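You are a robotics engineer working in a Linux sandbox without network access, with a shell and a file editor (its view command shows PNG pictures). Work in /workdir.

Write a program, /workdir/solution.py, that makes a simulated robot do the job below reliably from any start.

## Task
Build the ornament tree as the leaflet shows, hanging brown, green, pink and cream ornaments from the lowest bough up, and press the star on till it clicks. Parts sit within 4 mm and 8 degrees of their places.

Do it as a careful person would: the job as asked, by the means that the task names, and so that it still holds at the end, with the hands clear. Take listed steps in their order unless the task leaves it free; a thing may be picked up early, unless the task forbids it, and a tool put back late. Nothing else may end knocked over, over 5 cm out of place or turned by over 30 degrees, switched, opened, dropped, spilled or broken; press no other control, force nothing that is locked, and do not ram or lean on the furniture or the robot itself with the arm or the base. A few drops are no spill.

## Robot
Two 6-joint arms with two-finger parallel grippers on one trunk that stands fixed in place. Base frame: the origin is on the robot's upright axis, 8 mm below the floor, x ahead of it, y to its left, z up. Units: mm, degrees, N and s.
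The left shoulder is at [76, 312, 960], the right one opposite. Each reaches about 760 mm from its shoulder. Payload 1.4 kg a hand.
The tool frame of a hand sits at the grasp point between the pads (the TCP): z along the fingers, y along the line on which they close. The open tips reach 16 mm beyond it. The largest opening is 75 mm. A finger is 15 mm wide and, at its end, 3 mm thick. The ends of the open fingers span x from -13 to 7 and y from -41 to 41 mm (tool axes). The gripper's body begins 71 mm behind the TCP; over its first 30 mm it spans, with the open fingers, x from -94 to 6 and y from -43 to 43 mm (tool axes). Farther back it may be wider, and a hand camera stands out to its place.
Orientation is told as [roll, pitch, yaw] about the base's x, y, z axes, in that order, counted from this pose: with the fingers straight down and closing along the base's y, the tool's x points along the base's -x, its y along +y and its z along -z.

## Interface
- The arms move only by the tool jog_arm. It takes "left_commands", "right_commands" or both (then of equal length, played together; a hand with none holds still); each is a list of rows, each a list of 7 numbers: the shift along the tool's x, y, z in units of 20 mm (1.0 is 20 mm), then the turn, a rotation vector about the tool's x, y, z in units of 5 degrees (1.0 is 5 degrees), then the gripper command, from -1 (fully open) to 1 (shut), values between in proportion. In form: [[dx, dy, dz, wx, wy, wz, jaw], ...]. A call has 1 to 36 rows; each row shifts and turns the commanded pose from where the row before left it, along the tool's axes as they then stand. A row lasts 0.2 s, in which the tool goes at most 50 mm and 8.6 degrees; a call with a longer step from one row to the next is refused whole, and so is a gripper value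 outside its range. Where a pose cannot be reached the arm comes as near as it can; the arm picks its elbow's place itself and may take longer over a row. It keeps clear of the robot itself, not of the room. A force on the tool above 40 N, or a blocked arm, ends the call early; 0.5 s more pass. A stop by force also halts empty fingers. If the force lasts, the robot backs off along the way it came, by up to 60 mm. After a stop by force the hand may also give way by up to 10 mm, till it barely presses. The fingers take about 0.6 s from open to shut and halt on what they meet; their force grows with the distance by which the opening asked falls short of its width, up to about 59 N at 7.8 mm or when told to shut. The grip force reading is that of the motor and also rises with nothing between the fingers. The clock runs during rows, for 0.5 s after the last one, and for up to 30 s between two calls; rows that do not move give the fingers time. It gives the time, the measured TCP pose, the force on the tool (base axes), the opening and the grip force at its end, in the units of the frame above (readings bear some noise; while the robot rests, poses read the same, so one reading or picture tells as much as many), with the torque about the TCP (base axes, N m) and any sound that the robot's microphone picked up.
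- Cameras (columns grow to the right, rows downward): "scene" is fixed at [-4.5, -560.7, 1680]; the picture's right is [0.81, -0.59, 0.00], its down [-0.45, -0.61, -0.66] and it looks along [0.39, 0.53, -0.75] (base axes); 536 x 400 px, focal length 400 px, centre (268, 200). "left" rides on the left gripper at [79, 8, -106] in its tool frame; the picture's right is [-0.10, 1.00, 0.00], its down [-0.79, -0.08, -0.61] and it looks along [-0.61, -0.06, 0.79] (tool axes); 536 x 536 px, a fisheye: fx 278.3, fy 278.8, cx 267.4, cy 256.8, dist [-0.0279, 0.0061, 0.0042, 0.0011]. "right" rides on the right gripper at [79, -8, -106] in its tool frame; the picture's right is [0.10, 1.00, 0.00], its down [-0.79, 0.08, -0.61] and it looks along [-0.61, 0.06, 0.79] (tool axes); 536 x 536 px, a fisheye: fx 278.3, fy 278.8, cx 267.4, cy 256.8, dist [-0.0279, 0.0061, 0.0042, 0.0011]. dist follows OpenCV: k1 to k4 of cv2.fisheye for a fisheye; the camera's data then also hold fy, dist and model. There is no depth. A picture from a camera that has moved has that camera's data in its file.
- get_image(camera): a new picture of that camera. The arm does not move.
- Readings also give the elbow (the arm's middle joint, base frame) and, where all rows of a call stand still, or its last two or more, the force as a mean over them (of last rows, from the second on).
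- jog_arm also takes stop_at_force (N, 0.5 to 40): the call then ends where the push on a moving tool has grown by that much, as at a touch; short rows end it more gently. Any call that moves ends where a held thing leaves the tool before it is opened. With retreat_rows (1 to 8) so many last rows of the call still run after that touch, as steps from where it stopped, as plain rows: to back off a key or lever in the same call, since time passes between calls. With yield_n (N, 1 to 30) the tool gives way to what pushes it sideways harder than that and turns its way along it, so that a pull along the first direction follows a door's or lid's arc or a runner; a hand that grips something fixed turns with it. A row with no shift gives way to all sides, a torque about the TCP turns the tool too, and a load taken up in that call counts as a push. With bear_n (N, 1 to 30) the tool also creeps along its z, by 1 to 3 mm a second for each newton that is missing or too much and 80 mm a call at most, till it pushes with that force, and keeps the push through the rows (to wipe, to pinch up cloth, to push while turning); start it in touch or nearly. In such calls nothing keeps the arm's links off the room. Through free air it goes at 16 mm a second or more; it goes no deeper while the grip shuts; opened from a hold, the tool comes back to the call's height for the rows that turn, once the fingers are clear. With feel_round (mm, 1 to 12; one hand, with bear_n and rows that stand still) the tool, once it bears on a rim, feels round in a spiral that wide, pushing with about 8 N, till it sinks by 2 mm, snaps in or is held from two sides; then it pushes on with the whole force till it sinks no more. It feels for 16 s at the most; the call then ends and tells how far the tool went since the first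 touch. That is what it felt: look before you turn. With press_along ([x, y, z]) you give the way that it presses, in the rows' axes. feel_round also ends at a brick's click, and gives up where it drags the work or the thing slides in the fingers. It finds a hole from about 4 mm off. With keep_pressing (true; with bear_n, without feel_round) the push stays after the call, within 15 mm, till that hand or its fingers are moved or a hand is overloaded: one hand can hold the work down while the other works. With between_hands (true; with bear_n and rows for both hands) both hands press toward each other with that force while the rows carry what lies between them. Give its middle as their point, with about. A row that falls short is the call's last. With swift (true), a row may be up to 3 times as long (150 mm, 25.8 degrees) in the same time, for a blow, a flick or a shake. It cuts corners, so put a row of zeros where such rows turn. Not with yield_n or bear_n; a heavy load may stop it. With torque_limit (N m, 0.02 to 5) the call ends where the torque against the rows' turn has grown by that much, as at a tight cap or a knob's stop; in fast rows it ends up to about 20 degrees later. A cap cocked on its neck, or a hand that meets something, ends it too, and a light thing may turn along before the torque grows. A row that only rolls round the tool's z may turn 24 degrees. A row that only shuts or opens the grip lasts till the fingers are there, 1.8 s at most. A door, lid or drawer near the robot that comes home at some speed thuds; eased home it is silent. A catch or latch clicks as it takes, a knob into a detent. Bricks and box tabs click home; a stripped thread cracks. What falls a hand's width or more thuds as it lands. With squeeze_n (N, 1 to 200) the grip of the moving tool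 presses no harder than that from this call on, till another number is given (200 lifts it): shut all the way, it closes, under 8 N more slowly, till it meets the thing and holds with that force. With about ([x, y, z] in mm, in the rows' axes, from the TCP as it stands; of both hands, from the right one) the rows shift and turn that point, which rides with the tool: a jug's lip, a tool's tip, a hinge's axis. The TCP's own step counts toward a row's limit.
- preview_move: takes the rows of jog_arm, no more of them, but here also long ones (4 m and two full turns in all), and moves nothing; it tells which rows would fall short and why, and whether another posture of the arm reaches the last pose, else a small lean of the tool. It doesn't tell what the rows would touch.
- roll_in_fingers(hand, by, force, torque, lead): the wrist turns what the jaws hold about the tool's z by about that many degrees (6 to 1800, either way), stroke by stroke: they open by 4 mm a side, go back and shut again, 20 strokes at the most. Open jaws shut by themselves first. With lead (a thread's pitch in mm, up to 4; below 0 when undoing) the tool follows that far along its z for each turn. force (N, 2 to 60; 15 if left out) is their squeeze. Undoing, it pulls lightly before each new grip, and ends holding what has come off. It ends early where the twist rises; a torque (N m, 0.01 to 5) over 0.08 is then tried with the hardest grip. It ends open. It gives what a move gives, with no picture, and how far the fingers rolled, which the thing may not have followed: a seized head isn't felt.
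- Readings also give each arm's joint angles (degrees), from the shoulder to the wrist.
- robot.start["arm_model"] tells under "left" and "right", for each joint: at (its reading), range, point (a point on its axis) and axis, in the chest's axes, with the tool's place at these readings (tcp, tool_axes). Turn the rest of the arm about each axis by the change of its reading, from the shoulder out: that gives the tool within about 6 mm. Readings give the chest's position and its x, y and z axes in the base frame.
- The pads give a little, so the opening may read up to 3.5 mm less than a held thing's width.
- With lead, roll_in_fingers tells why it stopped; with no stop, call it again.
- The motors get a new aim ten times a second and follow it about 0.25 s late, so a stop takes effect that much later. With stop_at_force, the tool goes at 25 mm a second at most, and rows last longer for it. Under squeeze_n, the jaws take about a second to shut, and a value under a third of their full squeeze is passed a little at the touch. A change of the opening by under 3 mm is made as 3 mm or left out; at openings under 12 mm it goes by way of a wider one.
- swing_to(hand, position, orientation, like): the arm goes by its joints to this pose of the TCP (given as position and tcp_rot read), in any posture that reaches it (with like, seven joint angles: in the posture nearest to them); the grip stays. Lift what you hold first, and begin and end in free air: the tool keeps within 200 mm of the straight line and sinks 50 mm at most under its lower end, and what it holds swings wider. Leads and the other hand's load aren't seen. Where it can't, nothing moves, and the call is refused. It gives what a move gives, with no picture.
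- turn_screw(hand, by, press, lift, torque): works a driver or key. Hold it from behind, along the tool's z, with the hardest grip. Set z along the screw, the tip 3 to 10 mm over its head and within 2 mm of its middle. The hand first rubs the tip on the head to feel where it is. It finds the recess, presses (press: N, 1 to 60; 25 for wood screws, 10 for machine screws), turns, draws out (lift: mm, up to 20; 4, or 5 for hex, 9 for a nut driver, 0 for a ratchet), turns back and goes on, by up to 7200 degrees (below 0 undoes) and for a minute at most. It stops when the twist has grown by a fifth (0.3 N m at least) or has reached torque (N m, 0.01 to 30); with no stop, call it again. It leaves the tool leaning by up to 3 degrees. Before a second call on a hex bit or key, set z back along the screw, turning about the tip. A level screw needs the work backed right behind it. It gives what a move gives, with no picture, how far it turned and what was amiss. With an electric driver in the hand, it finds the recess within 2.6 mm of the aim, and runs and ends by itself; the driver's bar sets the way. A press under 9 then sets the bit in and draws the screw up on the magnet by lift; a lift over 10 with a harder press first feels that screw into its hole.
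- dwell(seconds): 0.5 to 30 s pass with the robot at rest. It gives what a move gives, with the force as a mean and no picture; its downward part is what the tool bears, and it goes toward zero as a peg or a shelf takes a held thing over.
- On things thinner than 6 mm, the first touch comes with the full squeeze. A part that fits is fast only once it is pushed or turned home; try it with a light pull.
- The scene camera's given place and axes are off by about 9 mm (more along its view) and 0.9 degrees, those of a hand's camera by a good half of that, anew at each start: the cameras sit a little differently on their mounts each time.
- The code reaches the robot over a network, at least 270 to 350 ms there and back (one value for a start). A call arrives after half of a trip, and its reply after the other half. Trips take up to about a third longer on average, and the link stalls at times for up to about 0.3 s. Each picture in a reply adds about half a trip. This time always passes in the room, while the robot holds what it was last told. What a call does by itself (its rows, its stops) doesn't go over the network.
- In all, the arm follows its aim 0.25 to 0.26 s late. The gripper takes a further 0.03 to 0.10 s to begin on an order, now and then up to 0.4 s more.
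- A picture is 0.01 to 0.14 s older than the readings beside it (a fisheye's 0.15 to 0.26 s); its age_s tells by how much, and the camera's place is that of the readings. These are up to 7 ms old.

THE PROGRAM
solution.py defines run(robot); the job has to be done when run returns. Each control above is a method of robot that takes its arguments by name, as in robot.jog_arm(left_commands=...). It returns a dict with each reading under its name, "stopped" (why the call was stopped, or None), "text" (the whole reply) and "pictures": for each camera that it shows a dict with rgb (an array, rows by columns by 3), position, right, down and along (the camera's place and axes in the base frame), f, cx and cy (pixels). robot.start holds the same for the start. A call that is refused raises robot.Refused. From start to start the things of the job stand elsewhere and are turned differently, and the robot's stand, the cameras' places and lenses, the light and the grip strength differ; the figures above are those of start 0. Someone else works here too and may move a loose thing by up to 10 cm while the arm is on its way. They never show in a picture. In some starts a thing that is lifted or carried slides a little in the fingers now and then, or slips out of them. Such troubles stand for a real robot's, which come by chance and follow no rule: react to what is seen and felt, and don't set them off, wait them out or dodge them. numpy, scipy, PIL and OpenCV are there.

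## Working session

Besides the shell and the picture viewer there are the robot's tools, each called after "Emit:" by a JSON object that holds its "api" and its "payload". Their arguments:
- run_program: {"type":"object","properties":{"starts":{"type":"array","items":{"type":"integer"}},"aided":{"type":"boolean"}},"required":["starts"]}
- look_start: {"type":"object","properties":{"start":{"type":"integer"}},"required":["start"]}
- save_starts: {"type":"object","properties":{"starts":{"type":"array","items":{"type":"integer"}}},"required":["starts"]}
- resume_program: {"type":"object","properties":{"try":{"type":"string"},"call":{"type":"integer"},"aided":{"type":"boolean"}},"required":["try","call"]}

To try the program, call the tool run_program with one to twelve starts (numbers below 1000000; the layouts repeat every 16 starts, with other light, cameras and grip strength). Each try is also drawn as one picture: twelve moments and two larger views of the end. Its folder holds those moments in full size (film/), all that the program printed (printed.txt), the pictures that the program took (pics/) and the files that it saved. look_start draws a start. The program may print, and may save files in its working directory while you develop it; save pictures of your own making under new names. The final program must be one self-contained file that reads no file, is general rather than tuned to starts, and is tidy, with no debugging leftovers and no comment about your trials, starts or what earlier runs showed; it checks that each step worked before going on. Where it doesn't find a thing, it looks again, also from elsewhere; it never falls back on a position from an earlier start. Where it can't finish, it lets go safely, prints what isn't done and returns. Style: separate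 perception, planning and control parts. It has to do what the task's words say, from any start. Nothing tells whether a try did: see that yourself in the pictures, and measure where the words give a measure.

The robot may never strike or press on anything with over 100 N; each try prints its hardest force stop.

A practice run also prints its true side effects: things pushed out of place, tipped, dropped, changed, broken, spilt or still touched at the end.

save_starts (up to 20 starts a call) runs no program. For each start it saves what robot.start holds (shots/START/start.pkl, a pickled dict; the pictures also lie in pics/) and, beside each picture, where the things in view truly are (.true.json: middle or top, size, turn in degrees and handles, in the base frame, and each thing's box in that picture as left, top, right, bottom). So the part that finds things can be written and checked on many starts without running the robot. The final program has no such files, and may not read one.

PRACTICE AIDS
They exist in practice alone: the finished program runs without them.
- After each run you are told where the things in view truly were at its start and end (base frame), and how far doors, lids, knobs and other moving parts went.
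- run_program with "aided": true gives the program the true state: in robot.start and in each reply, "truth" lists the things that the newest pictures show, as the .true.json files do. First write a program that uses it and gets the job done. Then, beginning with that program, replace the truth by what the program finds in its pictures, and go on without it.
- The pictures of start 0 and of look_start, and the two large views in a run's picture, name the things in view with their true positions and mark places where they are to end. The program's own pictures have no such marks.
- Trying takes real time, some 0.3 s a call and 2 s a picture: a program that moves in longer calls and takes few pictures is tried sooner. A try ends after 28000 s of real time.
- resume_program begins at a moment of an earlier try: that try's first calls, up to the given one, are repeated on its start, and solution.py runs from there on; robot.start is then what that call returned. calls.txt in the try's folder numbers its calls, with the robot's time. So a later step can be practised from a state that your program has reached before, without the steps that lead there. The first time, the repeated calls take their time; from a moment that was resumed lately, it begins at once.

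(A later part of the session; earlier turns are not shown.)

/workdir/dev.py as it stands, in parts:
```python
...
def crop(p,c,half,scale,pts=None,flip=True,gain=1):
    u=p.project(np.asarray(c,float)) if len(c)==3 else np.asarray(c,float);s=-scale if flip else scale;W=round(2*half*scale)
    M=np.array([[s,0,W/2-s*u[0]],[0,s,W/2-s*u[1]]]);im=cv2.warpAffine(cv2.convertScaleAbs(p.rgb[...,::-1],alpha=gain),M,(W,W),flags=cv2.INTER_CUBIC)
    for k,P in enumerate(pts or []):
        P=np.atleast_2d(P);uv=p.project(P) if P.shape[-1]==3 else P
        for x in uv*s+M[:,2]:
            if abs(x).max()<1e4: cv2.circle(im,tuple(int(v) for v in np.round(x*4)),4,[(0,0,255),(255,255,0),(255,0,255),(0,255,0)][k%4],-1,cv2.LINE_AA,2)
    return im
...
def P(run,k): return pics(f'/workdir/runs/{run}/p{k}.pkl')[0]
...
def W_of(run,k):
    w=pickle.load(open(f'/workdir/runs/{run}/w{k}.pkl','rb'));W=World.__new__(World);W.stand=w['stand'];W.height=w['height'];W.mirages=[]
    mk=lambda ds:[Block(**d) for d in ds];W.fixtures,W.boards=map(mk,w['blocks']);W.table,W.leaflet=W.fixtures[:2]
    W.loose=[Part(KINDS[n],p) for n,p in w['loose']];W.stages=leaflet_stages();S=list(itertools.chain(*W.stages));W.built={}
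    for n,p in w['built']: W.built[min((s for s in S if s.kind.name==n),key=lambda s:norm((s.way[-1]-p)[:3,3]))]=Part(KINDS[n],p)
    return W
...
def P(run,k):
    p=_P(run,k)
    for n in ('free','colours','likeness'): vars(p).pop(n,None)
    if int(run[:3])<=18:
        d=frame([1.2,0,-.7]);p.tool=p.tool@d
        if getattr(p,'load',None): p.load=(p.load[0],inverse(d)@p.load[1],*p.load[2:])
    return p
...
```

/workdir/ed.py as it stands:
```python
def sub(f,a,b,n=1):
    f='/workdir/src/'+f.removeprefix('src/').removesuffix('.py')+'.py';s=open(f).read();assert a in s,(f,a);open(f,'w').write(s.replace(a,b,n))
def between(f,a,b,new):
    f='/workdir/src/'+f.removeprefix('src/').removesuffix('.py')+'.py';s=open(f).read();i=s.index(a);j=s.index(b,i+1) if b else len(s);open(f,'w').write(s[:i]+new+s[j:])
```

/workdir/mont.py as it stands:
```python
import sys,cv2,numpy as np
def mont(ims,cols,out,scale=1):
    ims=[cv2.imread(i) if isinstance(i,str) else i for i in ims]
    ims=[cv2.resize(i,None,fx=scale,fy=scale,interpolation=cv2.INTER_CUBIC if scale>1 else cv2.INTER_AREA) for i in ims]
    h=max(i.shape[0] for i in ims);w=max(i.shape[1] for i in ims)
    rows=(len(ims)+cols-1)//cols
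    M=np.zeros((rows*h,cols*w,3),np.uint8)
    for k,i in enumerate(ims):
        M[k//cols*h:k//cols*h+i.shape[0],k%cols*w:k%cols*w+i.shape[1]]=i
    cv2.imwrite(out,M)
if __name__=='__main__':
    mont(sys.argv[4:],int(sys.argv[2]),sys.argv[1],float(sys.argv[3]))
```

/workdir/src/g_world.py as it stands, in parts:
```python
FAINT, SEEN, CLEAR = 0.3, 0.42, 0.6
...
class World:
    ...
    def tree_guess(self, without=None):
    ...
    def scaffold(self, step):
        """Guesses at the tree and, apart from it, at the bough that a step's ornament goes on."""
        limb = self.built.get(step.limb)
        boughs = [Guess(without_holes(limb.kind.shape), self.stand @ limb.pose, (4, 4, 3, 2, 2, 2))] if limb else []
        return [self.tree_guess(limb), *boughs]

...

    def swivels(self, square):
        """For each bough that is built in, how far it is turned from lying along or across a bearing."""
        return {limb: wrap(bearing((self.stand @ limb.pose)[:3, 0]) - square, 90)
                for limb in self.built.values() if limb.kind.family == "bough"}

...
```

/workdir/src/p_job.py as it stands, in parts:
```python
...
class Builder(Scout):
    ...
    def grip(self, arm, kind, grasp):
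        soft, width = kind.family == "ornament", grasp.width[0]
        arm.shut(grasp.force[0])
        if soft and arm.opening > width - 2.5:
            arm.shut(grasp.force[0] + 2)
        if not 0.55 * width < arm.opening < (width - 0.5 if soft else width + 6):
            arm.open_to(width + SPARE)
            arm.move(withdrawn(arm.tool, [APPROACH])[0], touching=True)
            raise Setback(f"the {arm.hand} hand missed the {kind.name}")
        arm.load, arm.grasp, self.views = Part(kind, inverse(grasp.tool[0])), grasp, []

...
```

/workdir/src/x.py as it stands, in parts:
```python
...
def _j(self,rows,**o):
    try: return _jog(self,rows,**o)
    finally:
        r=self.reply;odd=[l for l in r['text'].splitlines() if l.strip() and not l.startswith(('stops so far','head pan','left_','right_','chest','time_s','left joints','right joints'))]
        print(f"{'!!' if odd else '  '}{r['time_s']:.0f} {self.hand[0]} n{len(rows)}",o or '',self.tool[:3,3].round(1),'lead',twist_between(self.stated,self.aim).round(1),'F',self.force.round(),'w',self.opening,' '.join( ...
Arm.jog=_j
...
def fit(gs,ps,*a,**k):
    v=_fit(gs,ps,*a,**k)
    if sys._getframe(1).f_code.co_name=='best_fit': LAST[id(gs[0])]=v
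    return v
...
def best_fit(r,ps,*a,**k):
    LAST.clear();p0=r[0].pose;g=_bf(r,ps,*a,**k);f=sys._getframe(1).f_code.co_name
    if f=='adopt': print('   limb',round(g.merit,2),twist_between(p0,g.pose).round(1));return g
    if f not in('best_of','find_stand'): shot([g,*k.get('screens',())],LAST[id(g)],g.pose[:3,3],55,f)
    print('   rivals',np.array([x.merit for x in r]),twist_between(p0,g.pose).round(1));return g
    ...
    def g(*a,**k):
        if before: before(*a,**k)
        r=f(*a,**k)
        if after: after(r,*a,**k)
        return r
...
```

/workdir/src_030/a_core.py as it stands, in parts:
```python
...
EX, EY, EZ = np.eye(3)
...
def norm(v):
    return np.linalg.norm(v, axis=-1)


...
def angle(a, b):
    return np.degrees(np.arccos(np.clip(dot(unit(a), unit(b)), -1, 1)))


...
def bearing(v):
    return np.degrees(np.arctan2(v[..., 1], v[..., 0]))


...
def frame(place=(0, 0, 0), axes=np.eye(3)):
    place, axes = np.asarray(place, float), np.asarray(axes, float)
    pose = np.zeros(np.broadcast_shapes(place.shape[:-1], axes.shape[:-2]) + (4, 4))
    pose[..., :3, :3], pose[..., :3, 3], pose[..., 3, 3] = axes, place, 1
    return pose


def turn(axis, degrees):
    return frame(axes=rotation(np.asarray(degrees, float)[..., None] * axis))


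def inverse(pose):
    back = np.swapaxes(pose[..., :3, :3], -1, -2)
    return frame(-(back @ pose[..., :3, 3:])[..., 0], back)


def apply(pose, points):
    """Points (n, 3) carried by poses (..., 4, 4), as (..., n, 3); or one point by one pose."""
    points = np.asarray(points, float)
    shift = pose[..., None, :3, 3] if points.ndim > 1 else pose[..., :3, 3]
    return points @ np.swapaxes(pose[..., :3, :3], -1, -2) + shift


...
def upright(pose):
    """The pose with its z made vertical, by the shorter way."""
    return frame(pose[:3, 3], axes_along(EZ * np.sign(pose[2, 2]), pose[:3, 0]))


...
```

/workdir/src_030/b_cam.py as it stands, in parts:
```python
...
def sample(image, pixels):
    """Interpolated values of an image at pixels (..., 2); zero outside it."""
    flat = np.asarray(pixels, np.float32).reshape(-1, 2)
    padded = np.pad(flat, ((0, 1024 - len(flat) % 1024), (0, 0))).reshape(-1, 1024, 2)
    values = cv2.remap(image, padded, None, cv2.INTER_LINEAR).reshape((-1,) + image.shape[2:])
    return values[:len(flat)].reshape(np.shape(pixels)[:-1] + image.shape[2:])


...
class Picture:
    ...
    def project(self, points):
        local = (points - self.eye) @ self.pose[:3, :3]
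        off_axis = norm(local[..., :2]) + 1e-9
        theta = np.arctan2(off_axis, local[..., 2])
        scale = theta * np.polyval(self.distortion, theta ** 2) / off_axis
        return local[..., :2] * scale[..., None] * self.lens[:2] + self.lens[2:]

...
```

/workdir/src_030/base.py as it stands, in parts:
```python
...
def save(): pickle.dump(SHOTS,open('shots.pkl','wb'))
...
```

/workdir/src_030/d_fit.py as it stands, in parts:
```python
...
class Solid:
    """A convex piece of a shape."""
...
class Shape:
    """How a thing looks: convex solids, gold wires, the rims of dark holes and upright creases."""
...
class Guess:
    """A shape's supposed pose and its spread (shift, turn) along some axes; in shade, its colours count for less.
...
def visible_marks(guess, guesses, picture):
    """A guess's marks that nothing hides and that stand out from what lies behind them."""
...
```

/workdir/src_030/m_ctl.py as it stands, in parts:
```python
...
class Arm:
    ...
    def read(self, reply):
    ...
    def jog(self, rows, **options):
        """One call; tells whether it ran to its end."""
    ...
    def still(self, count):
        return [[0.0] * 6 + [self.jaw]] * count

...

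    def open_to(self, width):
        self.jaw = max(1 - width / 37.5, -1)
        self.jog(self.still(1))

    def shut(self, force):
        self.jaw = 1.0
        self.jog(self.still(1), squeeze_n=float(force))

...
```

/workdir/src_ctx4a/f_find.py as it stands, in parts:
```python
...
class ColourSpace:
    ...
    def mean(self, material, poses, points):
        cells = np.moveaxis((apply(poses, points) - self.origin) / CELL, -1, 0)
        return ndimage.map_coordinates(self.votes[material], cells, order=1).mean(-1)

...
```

```bash
cd /workdir; cat > /tmp/e.py <<'EOF'
from ed import *
sub('p_job','''            arm.shut(grasp.force[0] + 2)
''','''            # Paper bulges from the other hand's grip; pinched to size now, it can't let the fingers snap in later.
            arm.open_to(width - 5.8, squeeze_n=12)
            arm.shut(grasp.force[0])
''')
sub('m_ctl','''    def open_to(self, width):
        self.jaw = max(1 - width / 37.5, -1)
        self.jog(self.still(1))''','''    def open_to(self, width, **options):
        self.jaw = max(1 - width / 37.5, -1)
        self.jog(self.still(1), **options)''')
sub('x',"'w',self.opening,","'w',self.opening,'g',r['left_grasp_force'],r['right_grasp_force'],")
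EOF
PYTHONPATH=. python3 /tmp/e.py
for r in runs/032_*; do echo $r $(grep -E '^(=====|ROUTE|REROUTE)' $r/log.txt | awk '/^=====/{k=$2" "$3} /ROUTE/{v=$NF; if (v!="0.0" && k ~ /ball|drop/) printf "%s:%s%s ", k, ($1=="REROUTE"?"re":""), v}'); done
for r in runs/032_* runs/030_start{108,67,82}; do echo $r $(grep -B2 "^CONFIRM True" $r/log.txt | grep -A1 -E "confirm .* (brown|green|pink|cream)" | grep rivals | sed -E 's/.* (-?[0-9.]+) *\]$/\1/'| tr '\n' ' '); done
```

```text
runs/032_start124
runs/032_start64 green ball:re0.9
runs/032_start65 brown ball:2.5 brown ball:reNone brown ball:1.8 brown ball:re2.6
runs/032_start68
runs/032_start69
runs/032_start70 brown ball:re1.7 pink drop:re1.5 cream drop:2.9 cream drop:reNone cream drop:1.7 cream drop:re1.5
runs/032_start71 brown ball:reNone brown ball:0.9
runs/032_start73
runs/032_start74 cream drop:reNone cream drop:2.6 cream drop:re2.1
runs/032_start75 pink drop:1.2 cream drop:2.5
runs/032_start83 brown ball:re1.2 brown ball:1.2 cream drop:re1.2
runs/032_start88 brown ball:2.7 brown ball:reNone
runs/032_start124 2.2 -1.5 -1.1 -3.1 -0.4 -1.2 0.6 1.6 5.9 -3.5 1. -3.4 -1.2 -7.5 1.1 5.3
runs/032_start64 -2.8 1.2 1. 0.7 2.9 -0.2 -1.6 1.5 -0.1 -0. -3.7 -1. -0.3 -5.5 1.3 -1.5
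runs/032_start65 1.5 17.3 -4.1 3.6 -4. -0.3 -1.4 -4.6 0.1 0.3 -0.1 -23.1 -1.1 5.3 2.4 13.
runs/032_start68
runs/032_start69 -0.2 0.8 5.6 -0.4 -4.2 -1.5 5.7 4.8 2.4 -12.1 2.3 0.6 6.3 -4. 0.3 -0.4
runs/032_start70 0. 2.8 1.1 -14.7 3.7 0.7 -3.7 8.2 -1.4 -32.7 -2.1 -25.7 3.4 4.4 -1.5 -0.9
runs/032_start71 5.9 1.9 1. -1.1 0.4 4.6 5.2 1.5 -0.1 -5.1 -0.7 54.9 0.1 -1.7 4.9 8.1
runs/032_start73 -2.1 -0.1 1.3 -1.4 -0.3 0.3 3.5 4.4 -4.5 -4.1 1.7 1.2 -0.9 -4. 5.4 4.1
runs/032_start74 -0.1 -5.9 1.4 -1.6 4.9 5.5 0. 4.5 -3. -0.4 3.9 15.5 3.4 -3.1 7.9 -10.5 14.3 7.9 4. -2.9 -3.6 -2.6 -3.1 -2.4
runs/032_start75 5.8 1.1 -1.2 -1.3 -0.7 16.3 2.1 -11.7 1.4 21.5 2. -3.7 0.4 16.5 -5.9 -11.3
runs/032_start83 -3.6 1.2 7.2 3.4 -3.7 -0.3 -3.5 -12.6 -6.4 -2.4 4.4 4.7 -1.2 -4.2 1. -18.9
runs/032_start88 2.9 -3.3 0.1 -0.9 1.7 1.6 4.2 0.1 -26.1 0.1 4.5 -2.6 4.3 17.3 -0.1 -1.6 2.8 2.9 1.2 -20.7 0.1 -1.7 6.4 13.8 -6.8 8. -0.3 -1.5 -4.4 -1.1 4.8 -0.4
runs/030_start108 -2.6 1.5 3.5 8.9 5. -1.3 -2.9 -4. 8.7 5.8 0.2 14.8 2. -3. 3. -5.7
runs/030_start67 -2.9 18.7 -5.1 -0.5 -6.3 -2.6 3. -2.1 -3.9 -5.6 -1.7 1.4 -11.2 -0.1 9.1 4.7
runs/030_start82 3. -3. -3.2 -6.9 1.1 -1.4 2.6 2.1 -6.9 -2.1 0.4 -5.5 1.7 1.2 -2.5 -2.
```

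```bash
cd /workdir && sed -n 28,211p src/d_fit.py; grep -n -A32 "^def viewpoint" src/h_plan.py
```

```text
        return distance


def silhouette(corners, eye, spacing):
    """Points on the outline of a convex piece, and the outward direction at each."""
    local = (corners - eye) @ axes_along(unit(corners - eye).mean(0))
    order = cv2.convexHull(np.float32(1000 * local[:, :2] / local[:, 2:]), returnPoints=False).ravel()
    points, tangents = along_line(corners[np.r_[order, order[0]]], spacing)
    return points, unit(np.cross(tangents, points - eye))


@dataclass(eq=False)
class Shape:
    """How a thing looks: convex solids, gold wires, the rims of dark holes and upright creases."""

    solids: list
    wires: list = ()
    holes: list = ()
    creases: list = ()

    def solids_along(self, eye, rays):
        """The solids that any of the rays passes near."""
        toward, radii = np.array([solid.centre for solid in self.solids]) - eye, [solid.radius for solid in self.solids]
        return itertools.compress(self.solids, norm(np.cross(toward[:, None], rays)).min(1) < radii)

    def marks(self, eye, spacing):
        """(material, points, outward directions) of the lines that an eye could see."""
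        marks = [(solid.material, *silhouette(solid.corners, eye, spacing)) for solid in self.solids if solid.material]
        for wire in self.wires:
            points, tangents = along_line(wire, spacing / 2)
            marks.append(("wire", points, unit(np.cross(tangents, points - eye))))
        for rim, other in zip(self.holes, self.holes[::-1]):
            points, outward = silhouette(rim, eye, spacing / 2)
            beyond = eye + (points - eye) * (other[0, 2] - eye[2]) / (rim[0, 2] - eye[2])
            through = (abs(beyond[:, :2]).max(1) < other[0, 0]) & (other is not rim)
            marks.append(("edge", points[through], outward[through]))
            if angle(eye - rim.mean(0), rim.mean(0)) < 64 and through.mean() < 0.7:
                marks.append(("hole", points[~through], outward[~through]))
        for crease in self.creases:
            if abs(wrap(bearing(eye) - bearing(crease[0]))) < 33:
                points, tangents = along_line(crease, spacing)
                marks.append(("edge", points, unit(np.cross(tangents, points - eye))))
        return marks


@dataclass
class Guess:
    """A shape's supposed pose and its spread (shift, turn) along some axes; in shade, its colours count for less.

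    Fitting tells what share of its lines were seen, in all and by material, and how much speaks for it.
    """

    shape: Shape
    pose: np.ndarray
    spread: tuple = (0.01,) * 6
    axes: np.ndarray = field(default_factory=lambda: np.eye(3))
    shade: float = 0.0
    support: float = 0.0
    seen: dict = field(default_factory=dict)
    evidence: float = 0.0

    @property
    def merit(self):
        return np.mean([self.support, *self.seen.values()])


def hand_screen(picture):
    """The hand that took a picture: it hides things, and another camera can make out the ends of its fingers."""
    return Guess(Shape([Solid(*piece) for piece in hand_pieces(picture.hand, picture.opening)]), picture.tool)


def visible_marks(guess, guesses, picture):
    """A guess's marks that nothing hides and that stand out from what lies behind them."""
    eye = apply(inverse(guess.pose), picture.eye)
    for material, points, outward in guess.shape.marks(eye, np.clip(norm(eye) / 90, 1.3, 3.5)):
        beside = apply(guess.pose, points + 0.5 * outward)
        rays, depth = unit(beside - picture.eye), norm(beside - picture.eye)
        clear = (sample(picture.free, picture.project(beside)[:, None] + 2 * AROUND).min(1) > 0) & (depth > 35)
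        nearest, leeway = np.full(len(rays), np.inf), np.zeros(len(rays))
        for other in guesses if clear.any() else ():
            local = apply(inverse(other.pose), picture.eye), rays @ other.pose[:3, :3]
            for solid in other.shape.solids_along(*local):
                entry = solid.entry(*local)
                leeways = {solid.material or "grey": 60, "hole": -5, "edge": -18 if guess.shape.holes else -2}
                leeway[entry < nearest] = leeways.get(material, 1)
                nearest = np.minimum(nearest, entry)
        clear &= nearest > depth + leeway
        if clear.any():
            yield material, points[clear], outward[clear]


def find_lines(picture, material, shade, pixels, across, scale, reach):
    """Offset (in pixels) and strength of the best edge or wire within reach on each search line."""
    half = np.clip(1.2 * scale + 1.3, 2, 10)
    span = int(2 * reach + 2 * half) + 8
    offsets = np.arange(-span, span + 1) / 2
    lines = pixels[:, None] + across[:, None] * offsets[:, None]
    aside = across[:, None, ::-1] * [0.7, -0.7]
    colours = (sample(picture.colours, lines + aside) + sample(picture.colours, lines - aside)) / 2

    def at(values, offset):
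        return np.roll(values, -round(2 * offset), 1)

    if material == "wire":
        yellow = ndimage.gaussian_filter1d(colours @ YELLOW, max(scale, 0.8), 1)
        response = yellow - (at(yellow, half) + at(yellow, -half)) / 2
        rise = np.maximum(yellow - np.maximum(at(yellow, half), at(yellow, -half)), 0)
        strength = rise ** 2 / (rise ** 2 + 0.07 ** 2)
    else:
        step = at(colours, 1) - at(colours, -1)
        response = norm(step - 0.55 * step.mean(-1, keepdims=True))
        contrast = response / (colours.mean(-1) + 0.5)
        strength = contrast ** 2 / (contrast ** 2 + 0.05 ** 2)
    if material in MATERIALS:
        like = sample(picture.likeness[material], lines) / 255
        inside, outside = (at(like, -1.5) + at(like, -2.5)) / 2, (at(like, 2) + at(like, 3)) / 2
        strength *= np.sqrt(np.maximum(inside, shade)) * (step.sum(-1) > 0 if material == "hole" else 1 - 0.75 * outside)
    free = sample(picture.free, lines) > 0
    before, after = at(response, -0.5), at(response, 0.5)
    strength *= (response > before) & (response >= after) & at(free, 2.5) & at(free, -2.5) & (abs(offsets) <= reach)
    best = np.arange(len(pixels)), (strength * np.exp(-(offsets / reach) ** 2)).argmax(1)
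    shift = (after - before)[best] / (4 * (2 * response - before - after)[best] + 1e-9)
    return offsets[best[1]] + np.clip(shift, -0.25, 0.25), strength[best]


def fit(guesses, pictures, reach, wobble=STEADY, screens=()):
    """Moves the guesses till their lines lie on those of the pictures; gives each picture's corrected pose."""
    first, starts = 6 * len(guesses), [guess.pose for guess in guesses]
    swell = first + 6 * len(pictures)
    # The state holds a twist for each guess and each picture, and by how much blur swells each outline.
    spreads = [*(guess.spread for guess in guesses), np.broadcast_to(wobble, (len(pictures), 2)).repeat(3),
               [0.1] * len(guesses) * len(pictures)]
    stiffness = np.diag(np.concatenate(spreads) ** -2.0)
    axes = linalg.block_diag(*(guess.axes for guess in guesses for _ in range(2)))
    stiffness[:first, :first] = axes @ stiffness[:first, :first] @ axes.T
    state, views = np.zeros(len(stiffness)), [picture.twin() for picture in pictures]
    reaches = np.repeat(np.geomspace(reach, 1.0, 2 + int(np.log2(reach))), 3)
    for round_, reach in enumerate(reaches):
        if round_ % 3 == 0:
            marks = [(g, v, *mark) for g, guess in enumerate(guesses) for v, view in enumerate(views)
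                     for mark in visible_marks(guess, [*guesses, *screens], view)]
        normal, slope = stiffness.copy(), -stiffness @ state
        tally = [{} for _ in guesses]
        for g, v, material, points, outward in marks:
            pose, view = guesses[g].pose, views[v]
            places = apply(pose, points)
            pixels, by_place, by_camera = pixel_slopes(view, places)
            along = (by_place @ np.cross(outward @ pose[:3, :3].T, places - view.eye)[..., None])[..., 0]
            across = unit(along[:, ::-1] * [-1, 1])
            scales = view.lens[0] / norm(places - view.eye)
            scale = np.median(scales)
            within = np.clip(reach * scale, 2.0, 40)
            miss, strength = find_lines(view, material, guesses[g].shade, pixels, across, scale, within)
            rows = np.zeros((len(miss), len(state)))
            by_shift = (across[:, None] @ by_place)[:, 0]
            rows[:, 6 * g:6 * g + 6] = np.hstack([by_shift, np.cross(np.radians(places - pose[:3, 3]), by_shift)])
            rows[:, first + 6 * v:first + 6 * v + 6] = (across[:, None] @ by_camera)[:, 0, :6]
            rows[:, swell + g * len(views) + v] = material not in ("wire", "hole", "edge")
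            noise = np.hypot(0.65, ROUGHNESS.get(material, 0.15) * scales)
            weight = strength / (1 + (miss / np.maximum(within / 3, noise)) ** 2) / noise ** 2
            normal += rows.T @ (rows * weight[:, None])
            slope += rows.T @ (weight * miss)
            hits = (strength > 0.25) * np.exp(-0.3 * (miss / noise) ** 2)
            tally[g][material] = tally[g].get(material, 0) + np.array([hits.sum(), len(hits)])
        state += np.linalg.solve(normal, slope)
        for g, guess in enumerate(guesses):
            guess.pose = nudged(starts[g], state[6 * g:6 * g + 6])
        for v, view in enumerate(views):
            view.move_to(nudged(pictures[v].pose, state[first + 6 * v:first + 6 * v + 6]))
        state[swell:] = 0
    for g, guess in enumerate(guesses):
        hits, count = sum(tally[g].values(), np.array([0, 5]))
        guess.support, guess.evidence = hits / count, hits - 0.3 * count
        guess.seen = {material: hits / (count + 3) for material, (hits, count) in tally[g].items() if material != "edge"}
    return views


def best_fit(rivals, pictures, reach, wobble=STEADY, screens=()):
    """The one of several guesses at the same thing that fits best."""
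    for guess in rivals:
        fit([guess], pictures, reach, wobble, screens)
    return max(rivals, key=lambda guess: guess.merit)


201:def viewpoint(space, start, points, screens, rate, random, distance, roaming):
202-    """A posture from which the camera sees the points past the screens.
203-
204-    Rate judges the directions to look from; the lower the roaming, the nearer the posture is to the start.
205-    """
206-    count, model, target = 6000, space.model, points.mean(0)
207-    heading = bearing(target - model.base[:3, 3]) + random.normal(0, 12, count)
208-    pitch, roll, spin = random.uniform([-125, -85, -110], [20, 85, 110], (count, 3)).T
209-    inward = random.uniform(0, 20, count)
210-    rays = rotation(np.column_stack([random.uniform(-1, 1, count) * (18 + inward), -inward, 0 * inward])) @ EZ
211-    away = distance + random.exponential(45, count)
212-    tools = frame(target) @ tool_axes(heading, pitch, roll) @ turn(EZ, spin) @ frame(-CAMERA - away[:, None] * rays)
213-    joints, eyes = model.solve(tools), apply(tools, CAMERA)
214-    merit = rate(unit(eyes - target)) - away / 120 - np.nan_to_num(norm(joints - start)) / roaming
215-    order = np.argsort(-merit)
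216-    best = (-np.inf, None)
217-    for batch in np.array_split(order[(model.slack(joints[order]) > 3) & (joints[order, 1] > -50)], 16):
218-        if not len(batch) or merit[batch[0]] < best[0]:
219-            break
220-        batch = batch[space.clearance(joints[batch]) > MARGIN + 2]
221-        if len(batch):
222-            total = merit[batch] + 5 * (in_sight(points, eyes[batch], screens) - 1)
223-            best = max(best, (total.max(), batch[total.argmax()]))
224-    if best[1] is None:
225-        raise Setback("found no place to look from")
226-    return joints[best[1]]
227-
228-
```

```bash
cd /workdir && cat > t66.py <<'EOF'
exec(open('dev.py').read())
R=[]
for run in sys.argv[2:]:
    d='runs/'+run;L=open(f'{d}/log.txt').read().splitlines()
    calls=[l.split() for l in open(f'{d}/calls.txt')];pt=[float(c[1]) for c in calls if c[3]=='get_image'];ct=[];t=0
    for l in L:
        w=l.lstrip('! ').split()
        if len(w)>2 and w[0].isdigit() and w[1] in 'lr': t=float(w[0])
        if l.startswith('CONFIRM True'): ct.append(t+1.5)
    for k in (3,4,7,8,11,12,15,16):
        W=W_of(run,k);s=list(W.built)[-1];j=max(j for j,t in enumerate(pt) if t<=ct[k-1]);part=W.built.pop(s)
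        for p in (P(run,j-1),P(run,j)):
            pose=W.stand@part.pose;sc=W.scaffold(s);v=fit(sc,[p],8,screens=[Guess(s.kind.shape,pose)])
            pose=upright(sc[1].pose@inverse(s.limb.way[-1])@s.way[-1]);e=apply(inverse(pose),v[0].eye)-42*EZ;row=[]
            for shape in (s.kind.shape,Shape([Solid('',s.kind.shape.solids[0].corners),s.kind.shape.solids[1]],s.kind.shape.wires)):
                rv=[Guess(shape,pose@turn(EZ,y),(3,3,3,1.5,1.5,15),shade=0.1) for y in (0,12,-12,30,-30)]
                best_fit(rv,v,4,screens=sc);g=max(rv,key=lambda g:g.seen.get('wire',0));y=lambda g:bearing((inverse(pose)@g.pose)[:3,0])
                row+=[y(g),g.seen.get('wire',0),y(rv[0]),rv[0].seen.get('wire',0)]
            R.append([int(run[9:]),k,abs(90-angle(e,EX)),90-angle(e,EZ),norm(e),*row])
np.save(sys.argv[1],R)
EOF
(timeout 570 python3 t66.py /tmp/a.npy 032_start{64,65,69,70,71,73} & timeout 570 python3 t66.py /tmp/b.npy 032_start{74,75,83,88,124} 030_start108; wait); python3 -c "
import numpy as np
np.set_printoptions(precision=1,suppress=True,linewidth=170,threshold=9999)
R=np.vstack([np.load('/tmp/a.npy'),np.load('/tmp/b.npy')]);R=R[R[:,2].argsort()]
for a,b in((0,8),(8,16),(16,25),(25,35),(35,45),(45,60),(60,90)):
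    r=R[(R[:,2]>=a)&(R[:,2]<b)];print(a,b,len(r),*[np.percentile(abs(r[:,c]),[50,80,100]) for c in (5,7,9,11)],r[:,3:5].mean(0))
print(R[(R[:,2]<35)&(abs(R[:,[5,7,9,11]]).max(1)>4.5)])
"
```

```text
0 8 34 [ 2.9  5.4 17. ] [ 2.9  5.5 11.2] [ 2.9  5.3 17. ] [ 2.9  5.3 10.3] [ 16.  185.3]
8 16 29 [ 4.2  9.  16.2] [ 8.  12.5 16.2] [ 4.6 10.1 21. ] [ 8.  12.2 16. ] [ 15.3 189.8]
16 25 24 [1.7 2.8 6.4] [ 1.8  3.1 20.7] [ 2.1  3.2 19. ] [ 1.9  3.2 20.1] [ 14.2 186.5]
25 35 26 [ 3.3  5.  12.9] [ 3.2  4.9 12.9] [ 3.2  4.8 11.4] [ 3.1  4.8 11.4] [ 14.8 187.1]
35 45 19 [ 3.8  5.9 20.9] [ 3.7  6.  20.8] [ 4.3  6.1 21.6] [ 4.1  7.2 21.9] [ 15.4 187.9]
45 60 45 [ 6.4  9.2 55.8] [ 5.2  8.3 26. ] [ 6.6  9.8 56.1] [ 6.6  8.7 29.7] [ 16.3 185.6]
60 90 15 [ 5.1  7.2 12.7] [ 5.7  8.8 11.1] [ 4.6  8.3 14.4] [ 4.5  6.4 10.6] [ 15. 187.]
[[ 75.   16.    1.5   4.9 183.1  14.3   0.6   2.6   0.4  14.3   0.6   2.6   0.3]
 [ 88.    3.    2.3   8.  209.9  -7.2   0.5  -7.2   0.5  -4.6   0.6  -5.1   0.5]
 [ 65.    4.    3.4  18.4 182.8  17.    0.5  -8.5   0.4  17.    0.5  -8.1   0.4]
 [ 74.   16.    4.5  15.8 178.7   4.9   0.6   5.    0.6   4.9   0.5   5.    0.5]
 [ 75.   12.    4.8  -0.2 203.4  -5.1   0.6  -5.1   0.6  -5.2   0.9  -5.1   0.6]
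 [ 69.   11.    5.1  22.6 183.6  -5.4   0.6  -5.5   0.6  -5.5   0.6  -5.5   0.6]
 [ 65.   11.    5.3  13.6 185.7  -5.    0.9  -5.    0.9  -5.    0.9  -5.    0.9]
 [ 69.   15.    5.9  28.8 189.1  -5.4   0.4  -5.5   0.4  -5.8   0.4  -5.6   0.4]
 [ 65.   16.    6.   15.  194.4  -6.7   0.5  -7.    0.5  -6.7   0.5  -7.1   0.5]
 [ 64.   12.    6.8  15.3 186.2   5.4   0.4  -8.    0.4   5.    0.4  -7.9   0.3]
 [ 73.    3.    7.2  16.2 199.4 -11.5   0.4 -11.2   0.4  -8.3   0.4 -10.3   0.4]
 [124.   16.    7.6 -15.2 197.7  -8.    0.5  -6.9   0.5  -8.    0.5  -6.5   0.4]
 [ 71.   15.    8.3   0.1 197.8  -8.6   0.5  -8.    0.5  -8.2   0.5  -8.    0.5]
 [ 69.    7.    8.7  34.  202.7  16.2   0.1  16.2   0.1  16.2   0.2  16.    0.1]
 [ 70.   15.    8.9  13.1 178.2   9.6   0.4   9.6   0.4  10.    0.4   9.4   0.4]
 [ 73.   16.    9.7  11.9 211.7  -0.6   0.5  -0.6   0.5  21.    0.4  -1.1   0.4]
 [108.   11.   10.   13.3 171.1   4.2   0.6  -9.9   0.3   4.3   0.6 -10.5   0.2]
 [ 74.    3.   10.5  12.5 193.9 -11.7   0.4 -11.1   0.4  -9.6   0.5 -10.1   0.5]
 [ 75.    4.   10.7  12.  205.1   5.2   0.6   5.1   0.5  -8.7   0.6   5.6   0.5]
 [ 65.    7.   10.9  14.2 179.8  -5.    0.7  11.2   0.4  -5.1   0.7  10.6   0.5]
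 [ 73.   15.   11.   17.1 187.4   1.1   0.5 -11.1   0.4   1.2   0.5 -11.6   0.3]
 [ 74.    8.   11.   10.4 195.8 -12.3   0.5 -12.4   0.5 -12.1   0.5 -12.    0.4]
 [108.    8.   11.5  -5.3 195.7   8.6   0.8 -11.6   0.5  10.3   0.8 -11.4   0.5]
 [ 83.   16.   12.6  12.9 189.5 -12.6   0.8 -12.6   0.8 -12.6   0.8 -12.6   0.8]
 [ 88.   12.   13.2  12.4 186.7  -0.7   0.5  10.1   0.3  -0.7   0.5   8.5   0.3]
 [ 64.   11.   13.3  16.7 177.5   1.4   0.5 -14.    0.3   1.1   0.5 -14.3   0.3]
 [ 65.    8.   13.4  15.4 183.3   4.8   0.6   4.8   0.6   5.    0.6   4.9   0.6]
 [ 75.    3.   13.6  17.2 189.5   5.1   0.4   5.1   0.4   5.1   0.4   5.1   0.4]
 [ 71.    8.   13.7  13.  186.6   0.4   0.5 -13.8   0.4   0.4   0.5 -14.1   0.4]
 [124.   12.   14.5  17.9 178.8  -4.9   0.7  -4.9   0.7  -4.6   0.7  -4.6   0.7]
 [ 70.    8.   15.1  17.9 187.9 -14.4   0.8 -14.3   0.8 -14.3   0.8 -14.3   0.8]
 [ 74.    4.   15.2  16.7 181.8  -6.6   0.7  15.6   0.3  -6.9   0.7  15.    0.5]
 [ 64.    8.   16.4  11.6 185.1  -0.4   0.5  -0.4   0.5  16.6   0.6  -0.8   0.5]
 [ 88.    8.   19.4  13.1 204.3  -0.3   0.7  20.1   0.4  19.    0.5  19.    0.5]
 [ 70.   16.   21.   14.8 171.2   6.4   0.6  20.7   0.3   6.5   0.6  20.1   0.5]
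 [ 71.   12.   25.7  16.7 174.5   6.6   0.7   6.5   0.7   5.9   0.7   5.9   0.7]
 [ 69.   16.   25.8  -8.7 199.9   5.    0.8   4.9   0.8   4.8   0.8   4.8   0.8]
 [ 70.   16.   27.8  21.1 168.3  12.9   0.6  12.9   0.6  11.4   0.6  11.4   0.6]
 [ 83.    4.   29.   15.3 190.3   3.5   0.7   3.3   0.7   4.6   0.7   4.5   0.6]
 [ 83.    8.   29.5  16.1 178.    5.3   0.9   5.3   0.9   6.4   0.9   6.3   0.9]
 [ 64.    8.   31.5  22.4 197.7   3.8   0.8   3.7   0.7   5.7   0.8   5.3   0.8]
 [ 71.    3.   33.4  16.8 193.8   9.5   0.8   9.4   0.8  10.3   0.9  10.3   0.9]
 [ 88.    4.   33.4  56.4 160.3  -5.    0.7  -5.3   0.7  -4.6   0.9  -4.7   0.9]]
```

```bash
cd /workdir && cat > t67.py <<'EOF'
exec(open('dev.py').read())
R=[];IM=[]
for run in sys.argv[2:]:
    d='runs/'+run;L=open(f'{d}/log.txt').read().splitlines()
    calls=[l.split() for l in open(f'{d}/calls.txt')];pt=[float(c[1]) for c in calls if c[3]=='get_image'];ct=[];t=0
    for l in L:
        w=l.lstrip('! ').split()
        if len(w)>2 and w[0].isdigit() and w[1] in 'lr': t=float(w[0])
        if l.startswith('CONFIRM True'): ct.append(t+1.5)
    last={}
    for j,t in enumerate(pt):
        k=min(sum(c<t+15 for c in ct),17)
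        if k<3: continue
        p=P(run,j)
        if p.load or norm(last.get(p.hand,0)-p.eye)<10: continue
        last[p.hand]=p.eye;W=W_of(run,k)
        for i,s in enumerate(list(W.built)):
            if not s.limb: continue
            pose=W.stand@W.built[s].pose;e=apply(inverse(pose),p.eye)-42*EZ
            if norm(e)>230 or angle(e,EZ)>55 or abs(90-angle(e,EX))>30 or sample(p.free,p.project(apply(pose,s.kind.shape.wires[0]))).min()<1: continue
            W2=copy.copy(W);W2.built={a:b for a,b in W.built.items() if a is not s}
            sc=W2.scaffold(s);v=fit(sc,[p],8,screens=[Guess(s.kind.shape,pose)])
            pose=upright(sc[1].pose@inverse(s.limb.way[-1])@s.way[-1]);e=apply(inverse(pose),v[0].eye)-42*EZ
            rv=[Guess(s.kind.shape,pose@turn(EZ,y),(3,3,3,1.5,1.5,15),shade=0.1) for y in (0,15,-15,35,-35)]
            best_fit(rv,v,5,screens=sc);g=max(rv,key=lambda g:g.evidence);y=lambda g:bearing((inverse(pose)@g.pose)[:3,0])
            R.append([int(run[9:]),i+1,j,abs(90-angle(e,EX)),90-angle(e,EZ),norm(e),y(g),g.seen.get('wire',0),y(rv[0]),rv[0].seen.get('wire',0),sc[1].merit])
            c=apply(pose,42*EZ);h=25*278/norm(e);im=np.hstack([crop(v[0],c,h,90/h,gain=1.3),crop(v[0],c,h,90/h,[apply(g.pose,m[1])[::3] for m in visible_marks(g,[g,*sc],v[0])],gain=1.3)])
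            cv2.putText(im,'%d %d off%d el%d y%d'%tuple(R[-1][q] for q in (0,1,3,4,6)),(3,14),0,.45,(255,255,255));IM.append(im)
pickle.dump((R,IM),open(sys.argv[1],'wb'))
EOF
(timeout 570 python3 t67.py /tmp/a.pkl 032_start{64,65,69,70,71,73} & timeout 570 python3 t67.py /tmp/b.pkl 032_start{74,75,83,88,124} 030_start108; wait); python3 -c "
import numpy as np,pickle,cv2
np.set_printoptions(precision=1,suppress=True,linewidth=170,threshold=9999)
A,B=[pickle.load(open(f'/tmp/{x}.pkl','rb')) for x in 'ab'];R=np.array(A[0]+B[0]);IM=A[1]+B[1]
for e0,e1 in ((35,50),(50,65),(65,90)):
  for a,b in((0,8),(8,16),(16,30)):
    r=R[(R[:,3]>=a)&(R[:,3]<b)&(R[:,4]>=e0)&(R[:,4]<e1)]
    if len(r): print(e0,a,b,len(r),*[np.percentile(abs(r[:,c]),[50,80,100]) for c in (6,8)])
bad=np.flatnonzero(abs(R[:,[6,8]]).max(1)>4.5);print(R[bad])
sel=list(bad[:12])+list(np.argsort(R[:,3])[:20]);ims=[IM[i] for i in sel[:20]];cv2.imwrite('v/ring.png',np.vstack([np.hstack(ims[i:i+4]) for i in range(0,20,4)]))
"
```

```text
35 0 8 24 [ 5.3  7.8 10.7] [ 5.4  7.9 10.3]
35 8 16 17 [ 2.   6.1 16.2] [ 2.   9.6 15.1]
35 16 30 47 [ 2.   4.5 15. ] [ 1.8  4.5 14.5]
50 0 8 20 [2.3 4.8 6.2] [2.4 4.7 6.2]
50 8 16 9 [1.4 3.7 4.9] [1.8 4.3 7.7]
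50 16 30 21 [ 1.8  2.2 36.9] [ 1.7  2.2 36.7]
65 0 8 17 [ 2.1  2.7 12.5] [2.2 3.3 6.5]
65 8 16 21 [ 1.6  3.3 36.8] [ 1.7  3.5 11.6]
65 16 30 10 [0.6 1.7 2.1] [0.6 1.5 1.5]
[[ 64.    4.   98.   29.1  44.1 187.7   5.5   0.7   5.6   0.7   0.5]
 [ 64.    3.  166.   14.7  54.7  72.3  -1.3   0.6  -7.7   0.4   0.7]
 [ 64.    8.  240.   10.2  38.1 227.6  -5.    0.2  14.8   0.2   0.7]
 [ 64.   16.  281.    3.9  38.5 219.6   5.    0.5   4.8   0.5   0.7]
 [ 65.    8.  180.   17.7  35.5 206.1   6.    0.5   5.9   0.5   0.7]
 [ 65.    3.  184.    6.7  36.5 228.2   8.2   0.6   8.4   0.5   0.9]
 [ 65.    4.  200.    6.5  40.3 230.6   7.6   0.7   7.6   0.7   0.9]
 [ 65.    7.  214.    5.5  52.7 213.    4.7   0.2   4.7   0.2   0.7]
 [ 65.    7.  238.    4.7  36.9 216.2   6.3   0.7   6.4   0.7   0.7]
 [ 65.    3.  254.    4.8  67.2 201.1  -5.9   0.4  -5.5   0.4   0.8]
 [ 69.    3.  120.   16.8  36.7 217.1  15.    0.4  14.5   0.3   0.7]
 [ 69.    7.  180.    8.   81.9 225.5   1.7   0.3   4.6   0.3   0.7]
 [ 69.    4.  201.    8.7  36.9 220.2  10.5   0.3  10.5   0.3   0.9]
 [ 69.   15.  248.    6.9  64.1 206.2  -4.8   0.3  -4.8   0.3   0.8]
 [ 70.    7.  154.    5.8  50.5 191.8  -6.2   0.3  -6.2   0.3   0.8]
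 [ 70.    7.  170.    7.8  82.1 200.6  -7.    0.3  -6.5   0.3   0.7]
 [ 70.    4.  197.   10.2  61.5 182.8   4.9   0.3   4.9   0.3   0.8]
 [ 70.    4.  206.   23.3  44.2 214.7   5.4   0.6   5.4   0.6   0.8]
 [ 70.    4.  209.   21.6  39.6 193.    4.8   0.6   5.    0.6   0.8]
 [ 70.    4.  212.    5.3  52.8 164.8   4.9   0.4   4.7   0.4   0.8]
 [ 70.    3.  229.    9.1  41.7 227.2 -16.2   0.2 -15.1   0.2   0.9]
 [ 70.    4.  264.   17.3  60.5 208.9 -36.9   0.5 -36.7   0.5   0.7]
 [ 70.    4.  316.   14.7  75.2 188.3 -36.8   0.2 -11.6   0.1   0.4]
 [ 70.    8.  316.   25.3  36.8 231.1  -9.4   0.6  -9.4   0.6   0.7]
 [ 70.    8.  317.   11.6  47.2 210.8 -14.5   0.5 -14.5   0.5   0.7]
 [ 71.    4.  146.    7.4  38.8 214.5 -10.7   0.4 -10.2   0.4   0.9]
 [ 71.    3.  178.    9.6  43.2 211.5   6.4   0.5   6.2   0.4   0.8]
 [ 71.   12.  208.   14.3  67.  202.8   4.5   0.4   4.5   0.4   0.7]
 [ 71.   12.  216.   27.7  41.7 161.7   6.4   0.7   6.4   0.7   0.7]
 [ 73.    4.  168.    7.5  46.3 225.9  -8.3   0.6  -8.2   0.6   0.8]
 [ 73.    3.  206.    4.6  38.1 226.6   5.3   0.7   5.4   0.7   0.8]
 [ 74.    7.  162.    5.8  46.8 175.8  -6.4   0.4  -6.4   0.4   0.7]
 [ 74.    3.  182.    5.8  40.2 215.2  -5.6   0.6  -5.6   0.6   0.9]
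 [ 74.    8.  217.    5.4  43.9 229.7  -7.5   0.5  -7.6   0.6   0.8]
 [ 74.    8.  256.    6.3  39.8 223.5  -8.8   0.6  -8.7   0.6   0.8]
 [ 74.   16.  275.    5.2  36.1 223.4   6.6   0.7   6.5   0.7   0.9]
 [ 75.   16.  303.   27.9  51.6 167.7  -8.4   0.8  -8.4   0.8   0.6]
 [ 75.   16.  315.   11.1  77.8 227.8  -8.6   0.4  -9.2   0.4   0.4]
 [ 75.    8.  323.    5.4  53.2 216.2  -4.9   0.6  -5.    0.6   0.8]
 [ 83.    3.  131.    7.3  75.4 155.5 -12.5   0.2   2.6   0.2   0.7]
 [ 83.    8.  146.    7.7  36.3 204.1  10.3   0.7  10.3   0.7   0.7]
 [ 83.   11.  183.    4.5  50.6 141.2   5.1   0.5   5.    0.5   0.8]
 [ 83.    7.  186.   25.3  35.8 178.6   9.3   0.8   9.3   0.8   0.8]
 [ 83.   17.  255.   26.7  39.5 203.2 -14.5   0.4 -14.5   0.4   0.6]
 [124.    7.  121.   26.4  35.9 213.9   4.6   0.7   4.4   0.7   0.8]
 [124.    7.  192.    5.4  46.1 215.8   5.2   0.6   5.4   0.6   0.8]]
```

View /workdir/v/ring.png

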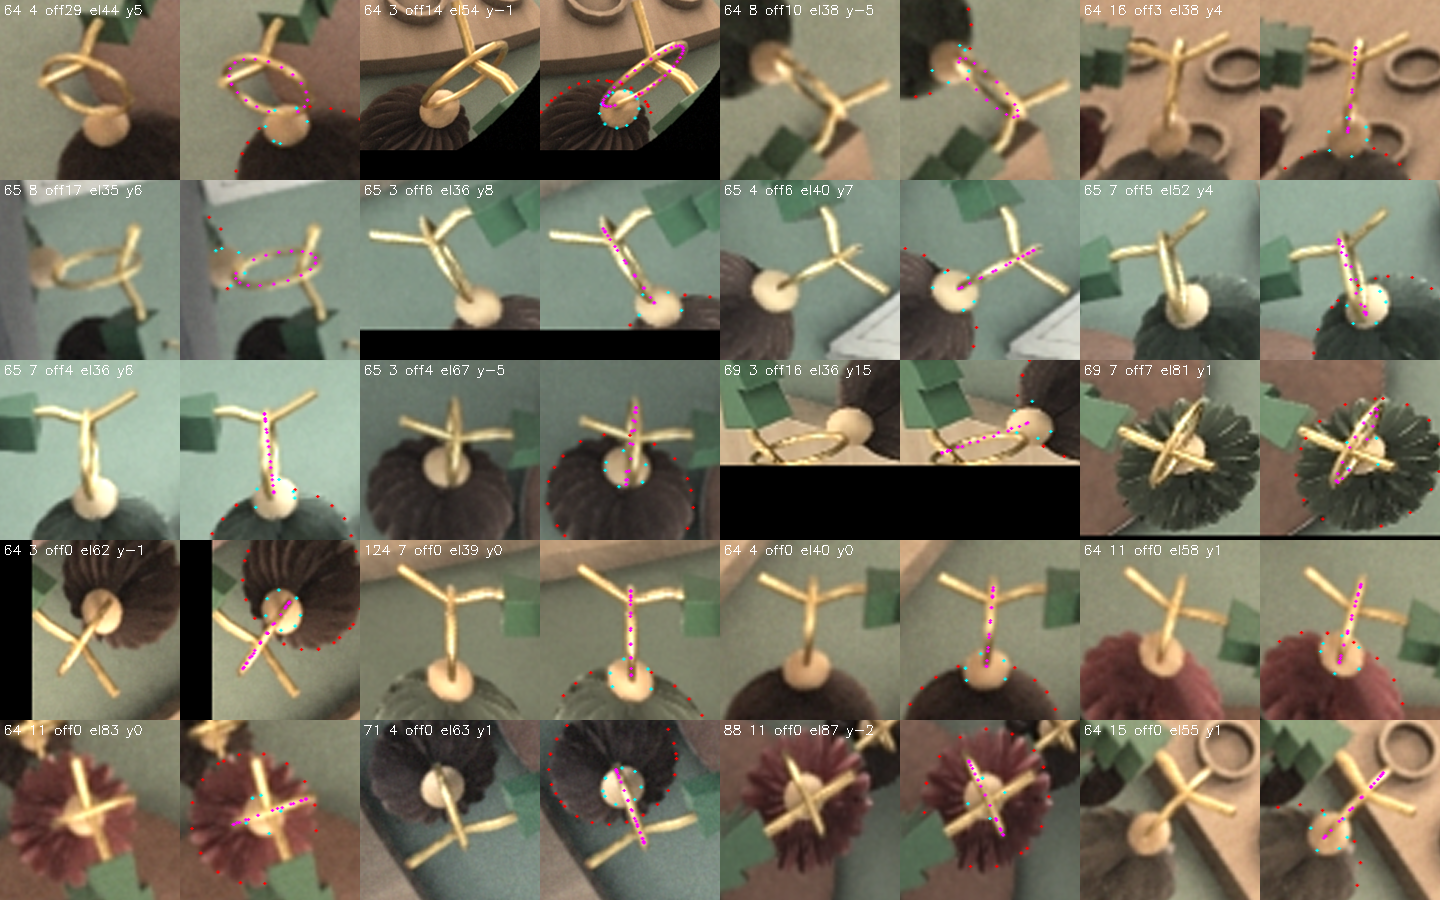

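```bash
cd /workdir && cat > /tmp/e.py <<'EOF'
from ed import *
sub('g_world','''    def swivels(self, square):''','''    def twist(self, trinket, picture):
        """How far an ornament is turned on its hook; None if the picture does not show its ring."""
        shape, tree = trinket.kind.shape, self.tree_guess(trinket)
        views = fit([tree], [picture], 8, screens=[Guess(shape, self.stand @ trinket.pose)])
        pose = frame(apply(tree.pose, trinket.place), (self.stand @ trinket.pose)[:3, :3])
        rivals = [Guess(shape, pose @ turn(EZ, yaw), (3, 3, 3, 1.5, 1.5, 15), shade=0.1) for yaw in range(-45, 46, 15)]
        best = best_fit(rivals, views, 5, screens=[tree])
        if best.seen.get("wire", 0) > FAINT:
            return bearing((inverse(pose) @ best.pose)[:3, 0])

    def swivels(self, square):''')
EOF
PYTHONPATH=. python3 /tmp/e.py
python3 - <<'EOF'
s=open('t67.py').read()
i=s.index("            if norm(e)>230");j=s.index("pickle.dump((R,IM)")
s=s[:i]+'''            if norm(e)>215 or angle(e,EZ)>55 or abs(90-angle(e,EX))<14 or sample(p.free,p.project(apply(pose,s.kind.corners))).min()<1: continue
            y=W.twist(W.built[s],p);R.append([int(run[9:]),i+1,j,abs(90-angle(e,EX)),abs(90-angle(e,EY)),norm(e),np.nan if y is None else y])
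'''+s[j:]
open('t68.py','w').write(s)
EOF
(timeout 570 python3 t68.py /tmp/a.pkl 032_start{64,65,69,70,71,73} & timeout 570 python3 t68.py /tmp/b.pkl 032_start{74,75,83,88,124} 030_start108; wait); python3 -c "
import numpy as np,pickle,cv2
np.set_printoptions(precision=1,suppress=True,linewidth=170,threshold=9999)
A,B=[pickle.load(open(f'/tmp/{x}.pkl','rb')) for x in 'ab'];R=np.array(A[0]+B[0])
for e0,e1 in ((0,12),(12,25),(25,55)):
  for a,b in((14,22),(22,32),(32,42),(42,55)):
    r=R[(R[:,3]>=a)&(R[:,3]<b)&(R[:,4]>=e0)&(R[:,4]<e1)]
    if len(r): print(e0,a,b,len(r),np.isnan(r[:,6]).sum(),np.nanpercentile(abs(r[:,6]),[50,80,100]))
print(R[(abs(R[:,6])>4.5)&(R[:,4]<25)])
"
```

```text
0 14 22 5 0 [ 1.  18.7 88.4]
0 22 32 2 0 [1.2 1.4 1.5]
0 32 42 6 0 [1.7 2.4 5.1]
0 42 55 10 0 [2.1 2.6 5.8]
12 14 22 3 0 [1.3 1.6 1.8]
12 22 32 7 0 [1.4 3.4 9.1]
12 32 42 10 0 [ 2.7  4.  13.3]
12 42 55 6 0 [4.7 5.7 8.5]
25 14 22 13 0 [1.7 3.1 3.6]
25 22 32 22 0 [ 2.6  4.1 14.6]
25 32 42 9 0 [3.3 4.6 6. ]
25 42 55 1 0 [5.4 5.4 5.4]
[[ 64.   11.  240.   43.7  21.  150.6  -4.5]
 [ 65.    7.  176.   45.3  17.2 146.4  -5.7]
 [ 70.    4.  316.   14.1   0.7 188.8  88.4]
 [ 75.   11.  269.   47.5  19.7 170.    4.9]
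 [ 75.   16.  303.   27.5  24.6 165.8  -9.1]
 [ 75.   16.  305.   35.3  15.7 212.1 -13.3]
 [ 75.   11.  310.   49.6  14.1 212.3  -8.5]
 [ 75.   16.  338.   45.9   5.  214.5  -5.8]
 [ 83.    8.  145.   36.7  18.8 141.5   5.5]
 [ 88.    4.  113.   33.7   3.1 162.1  -5.1]]
```

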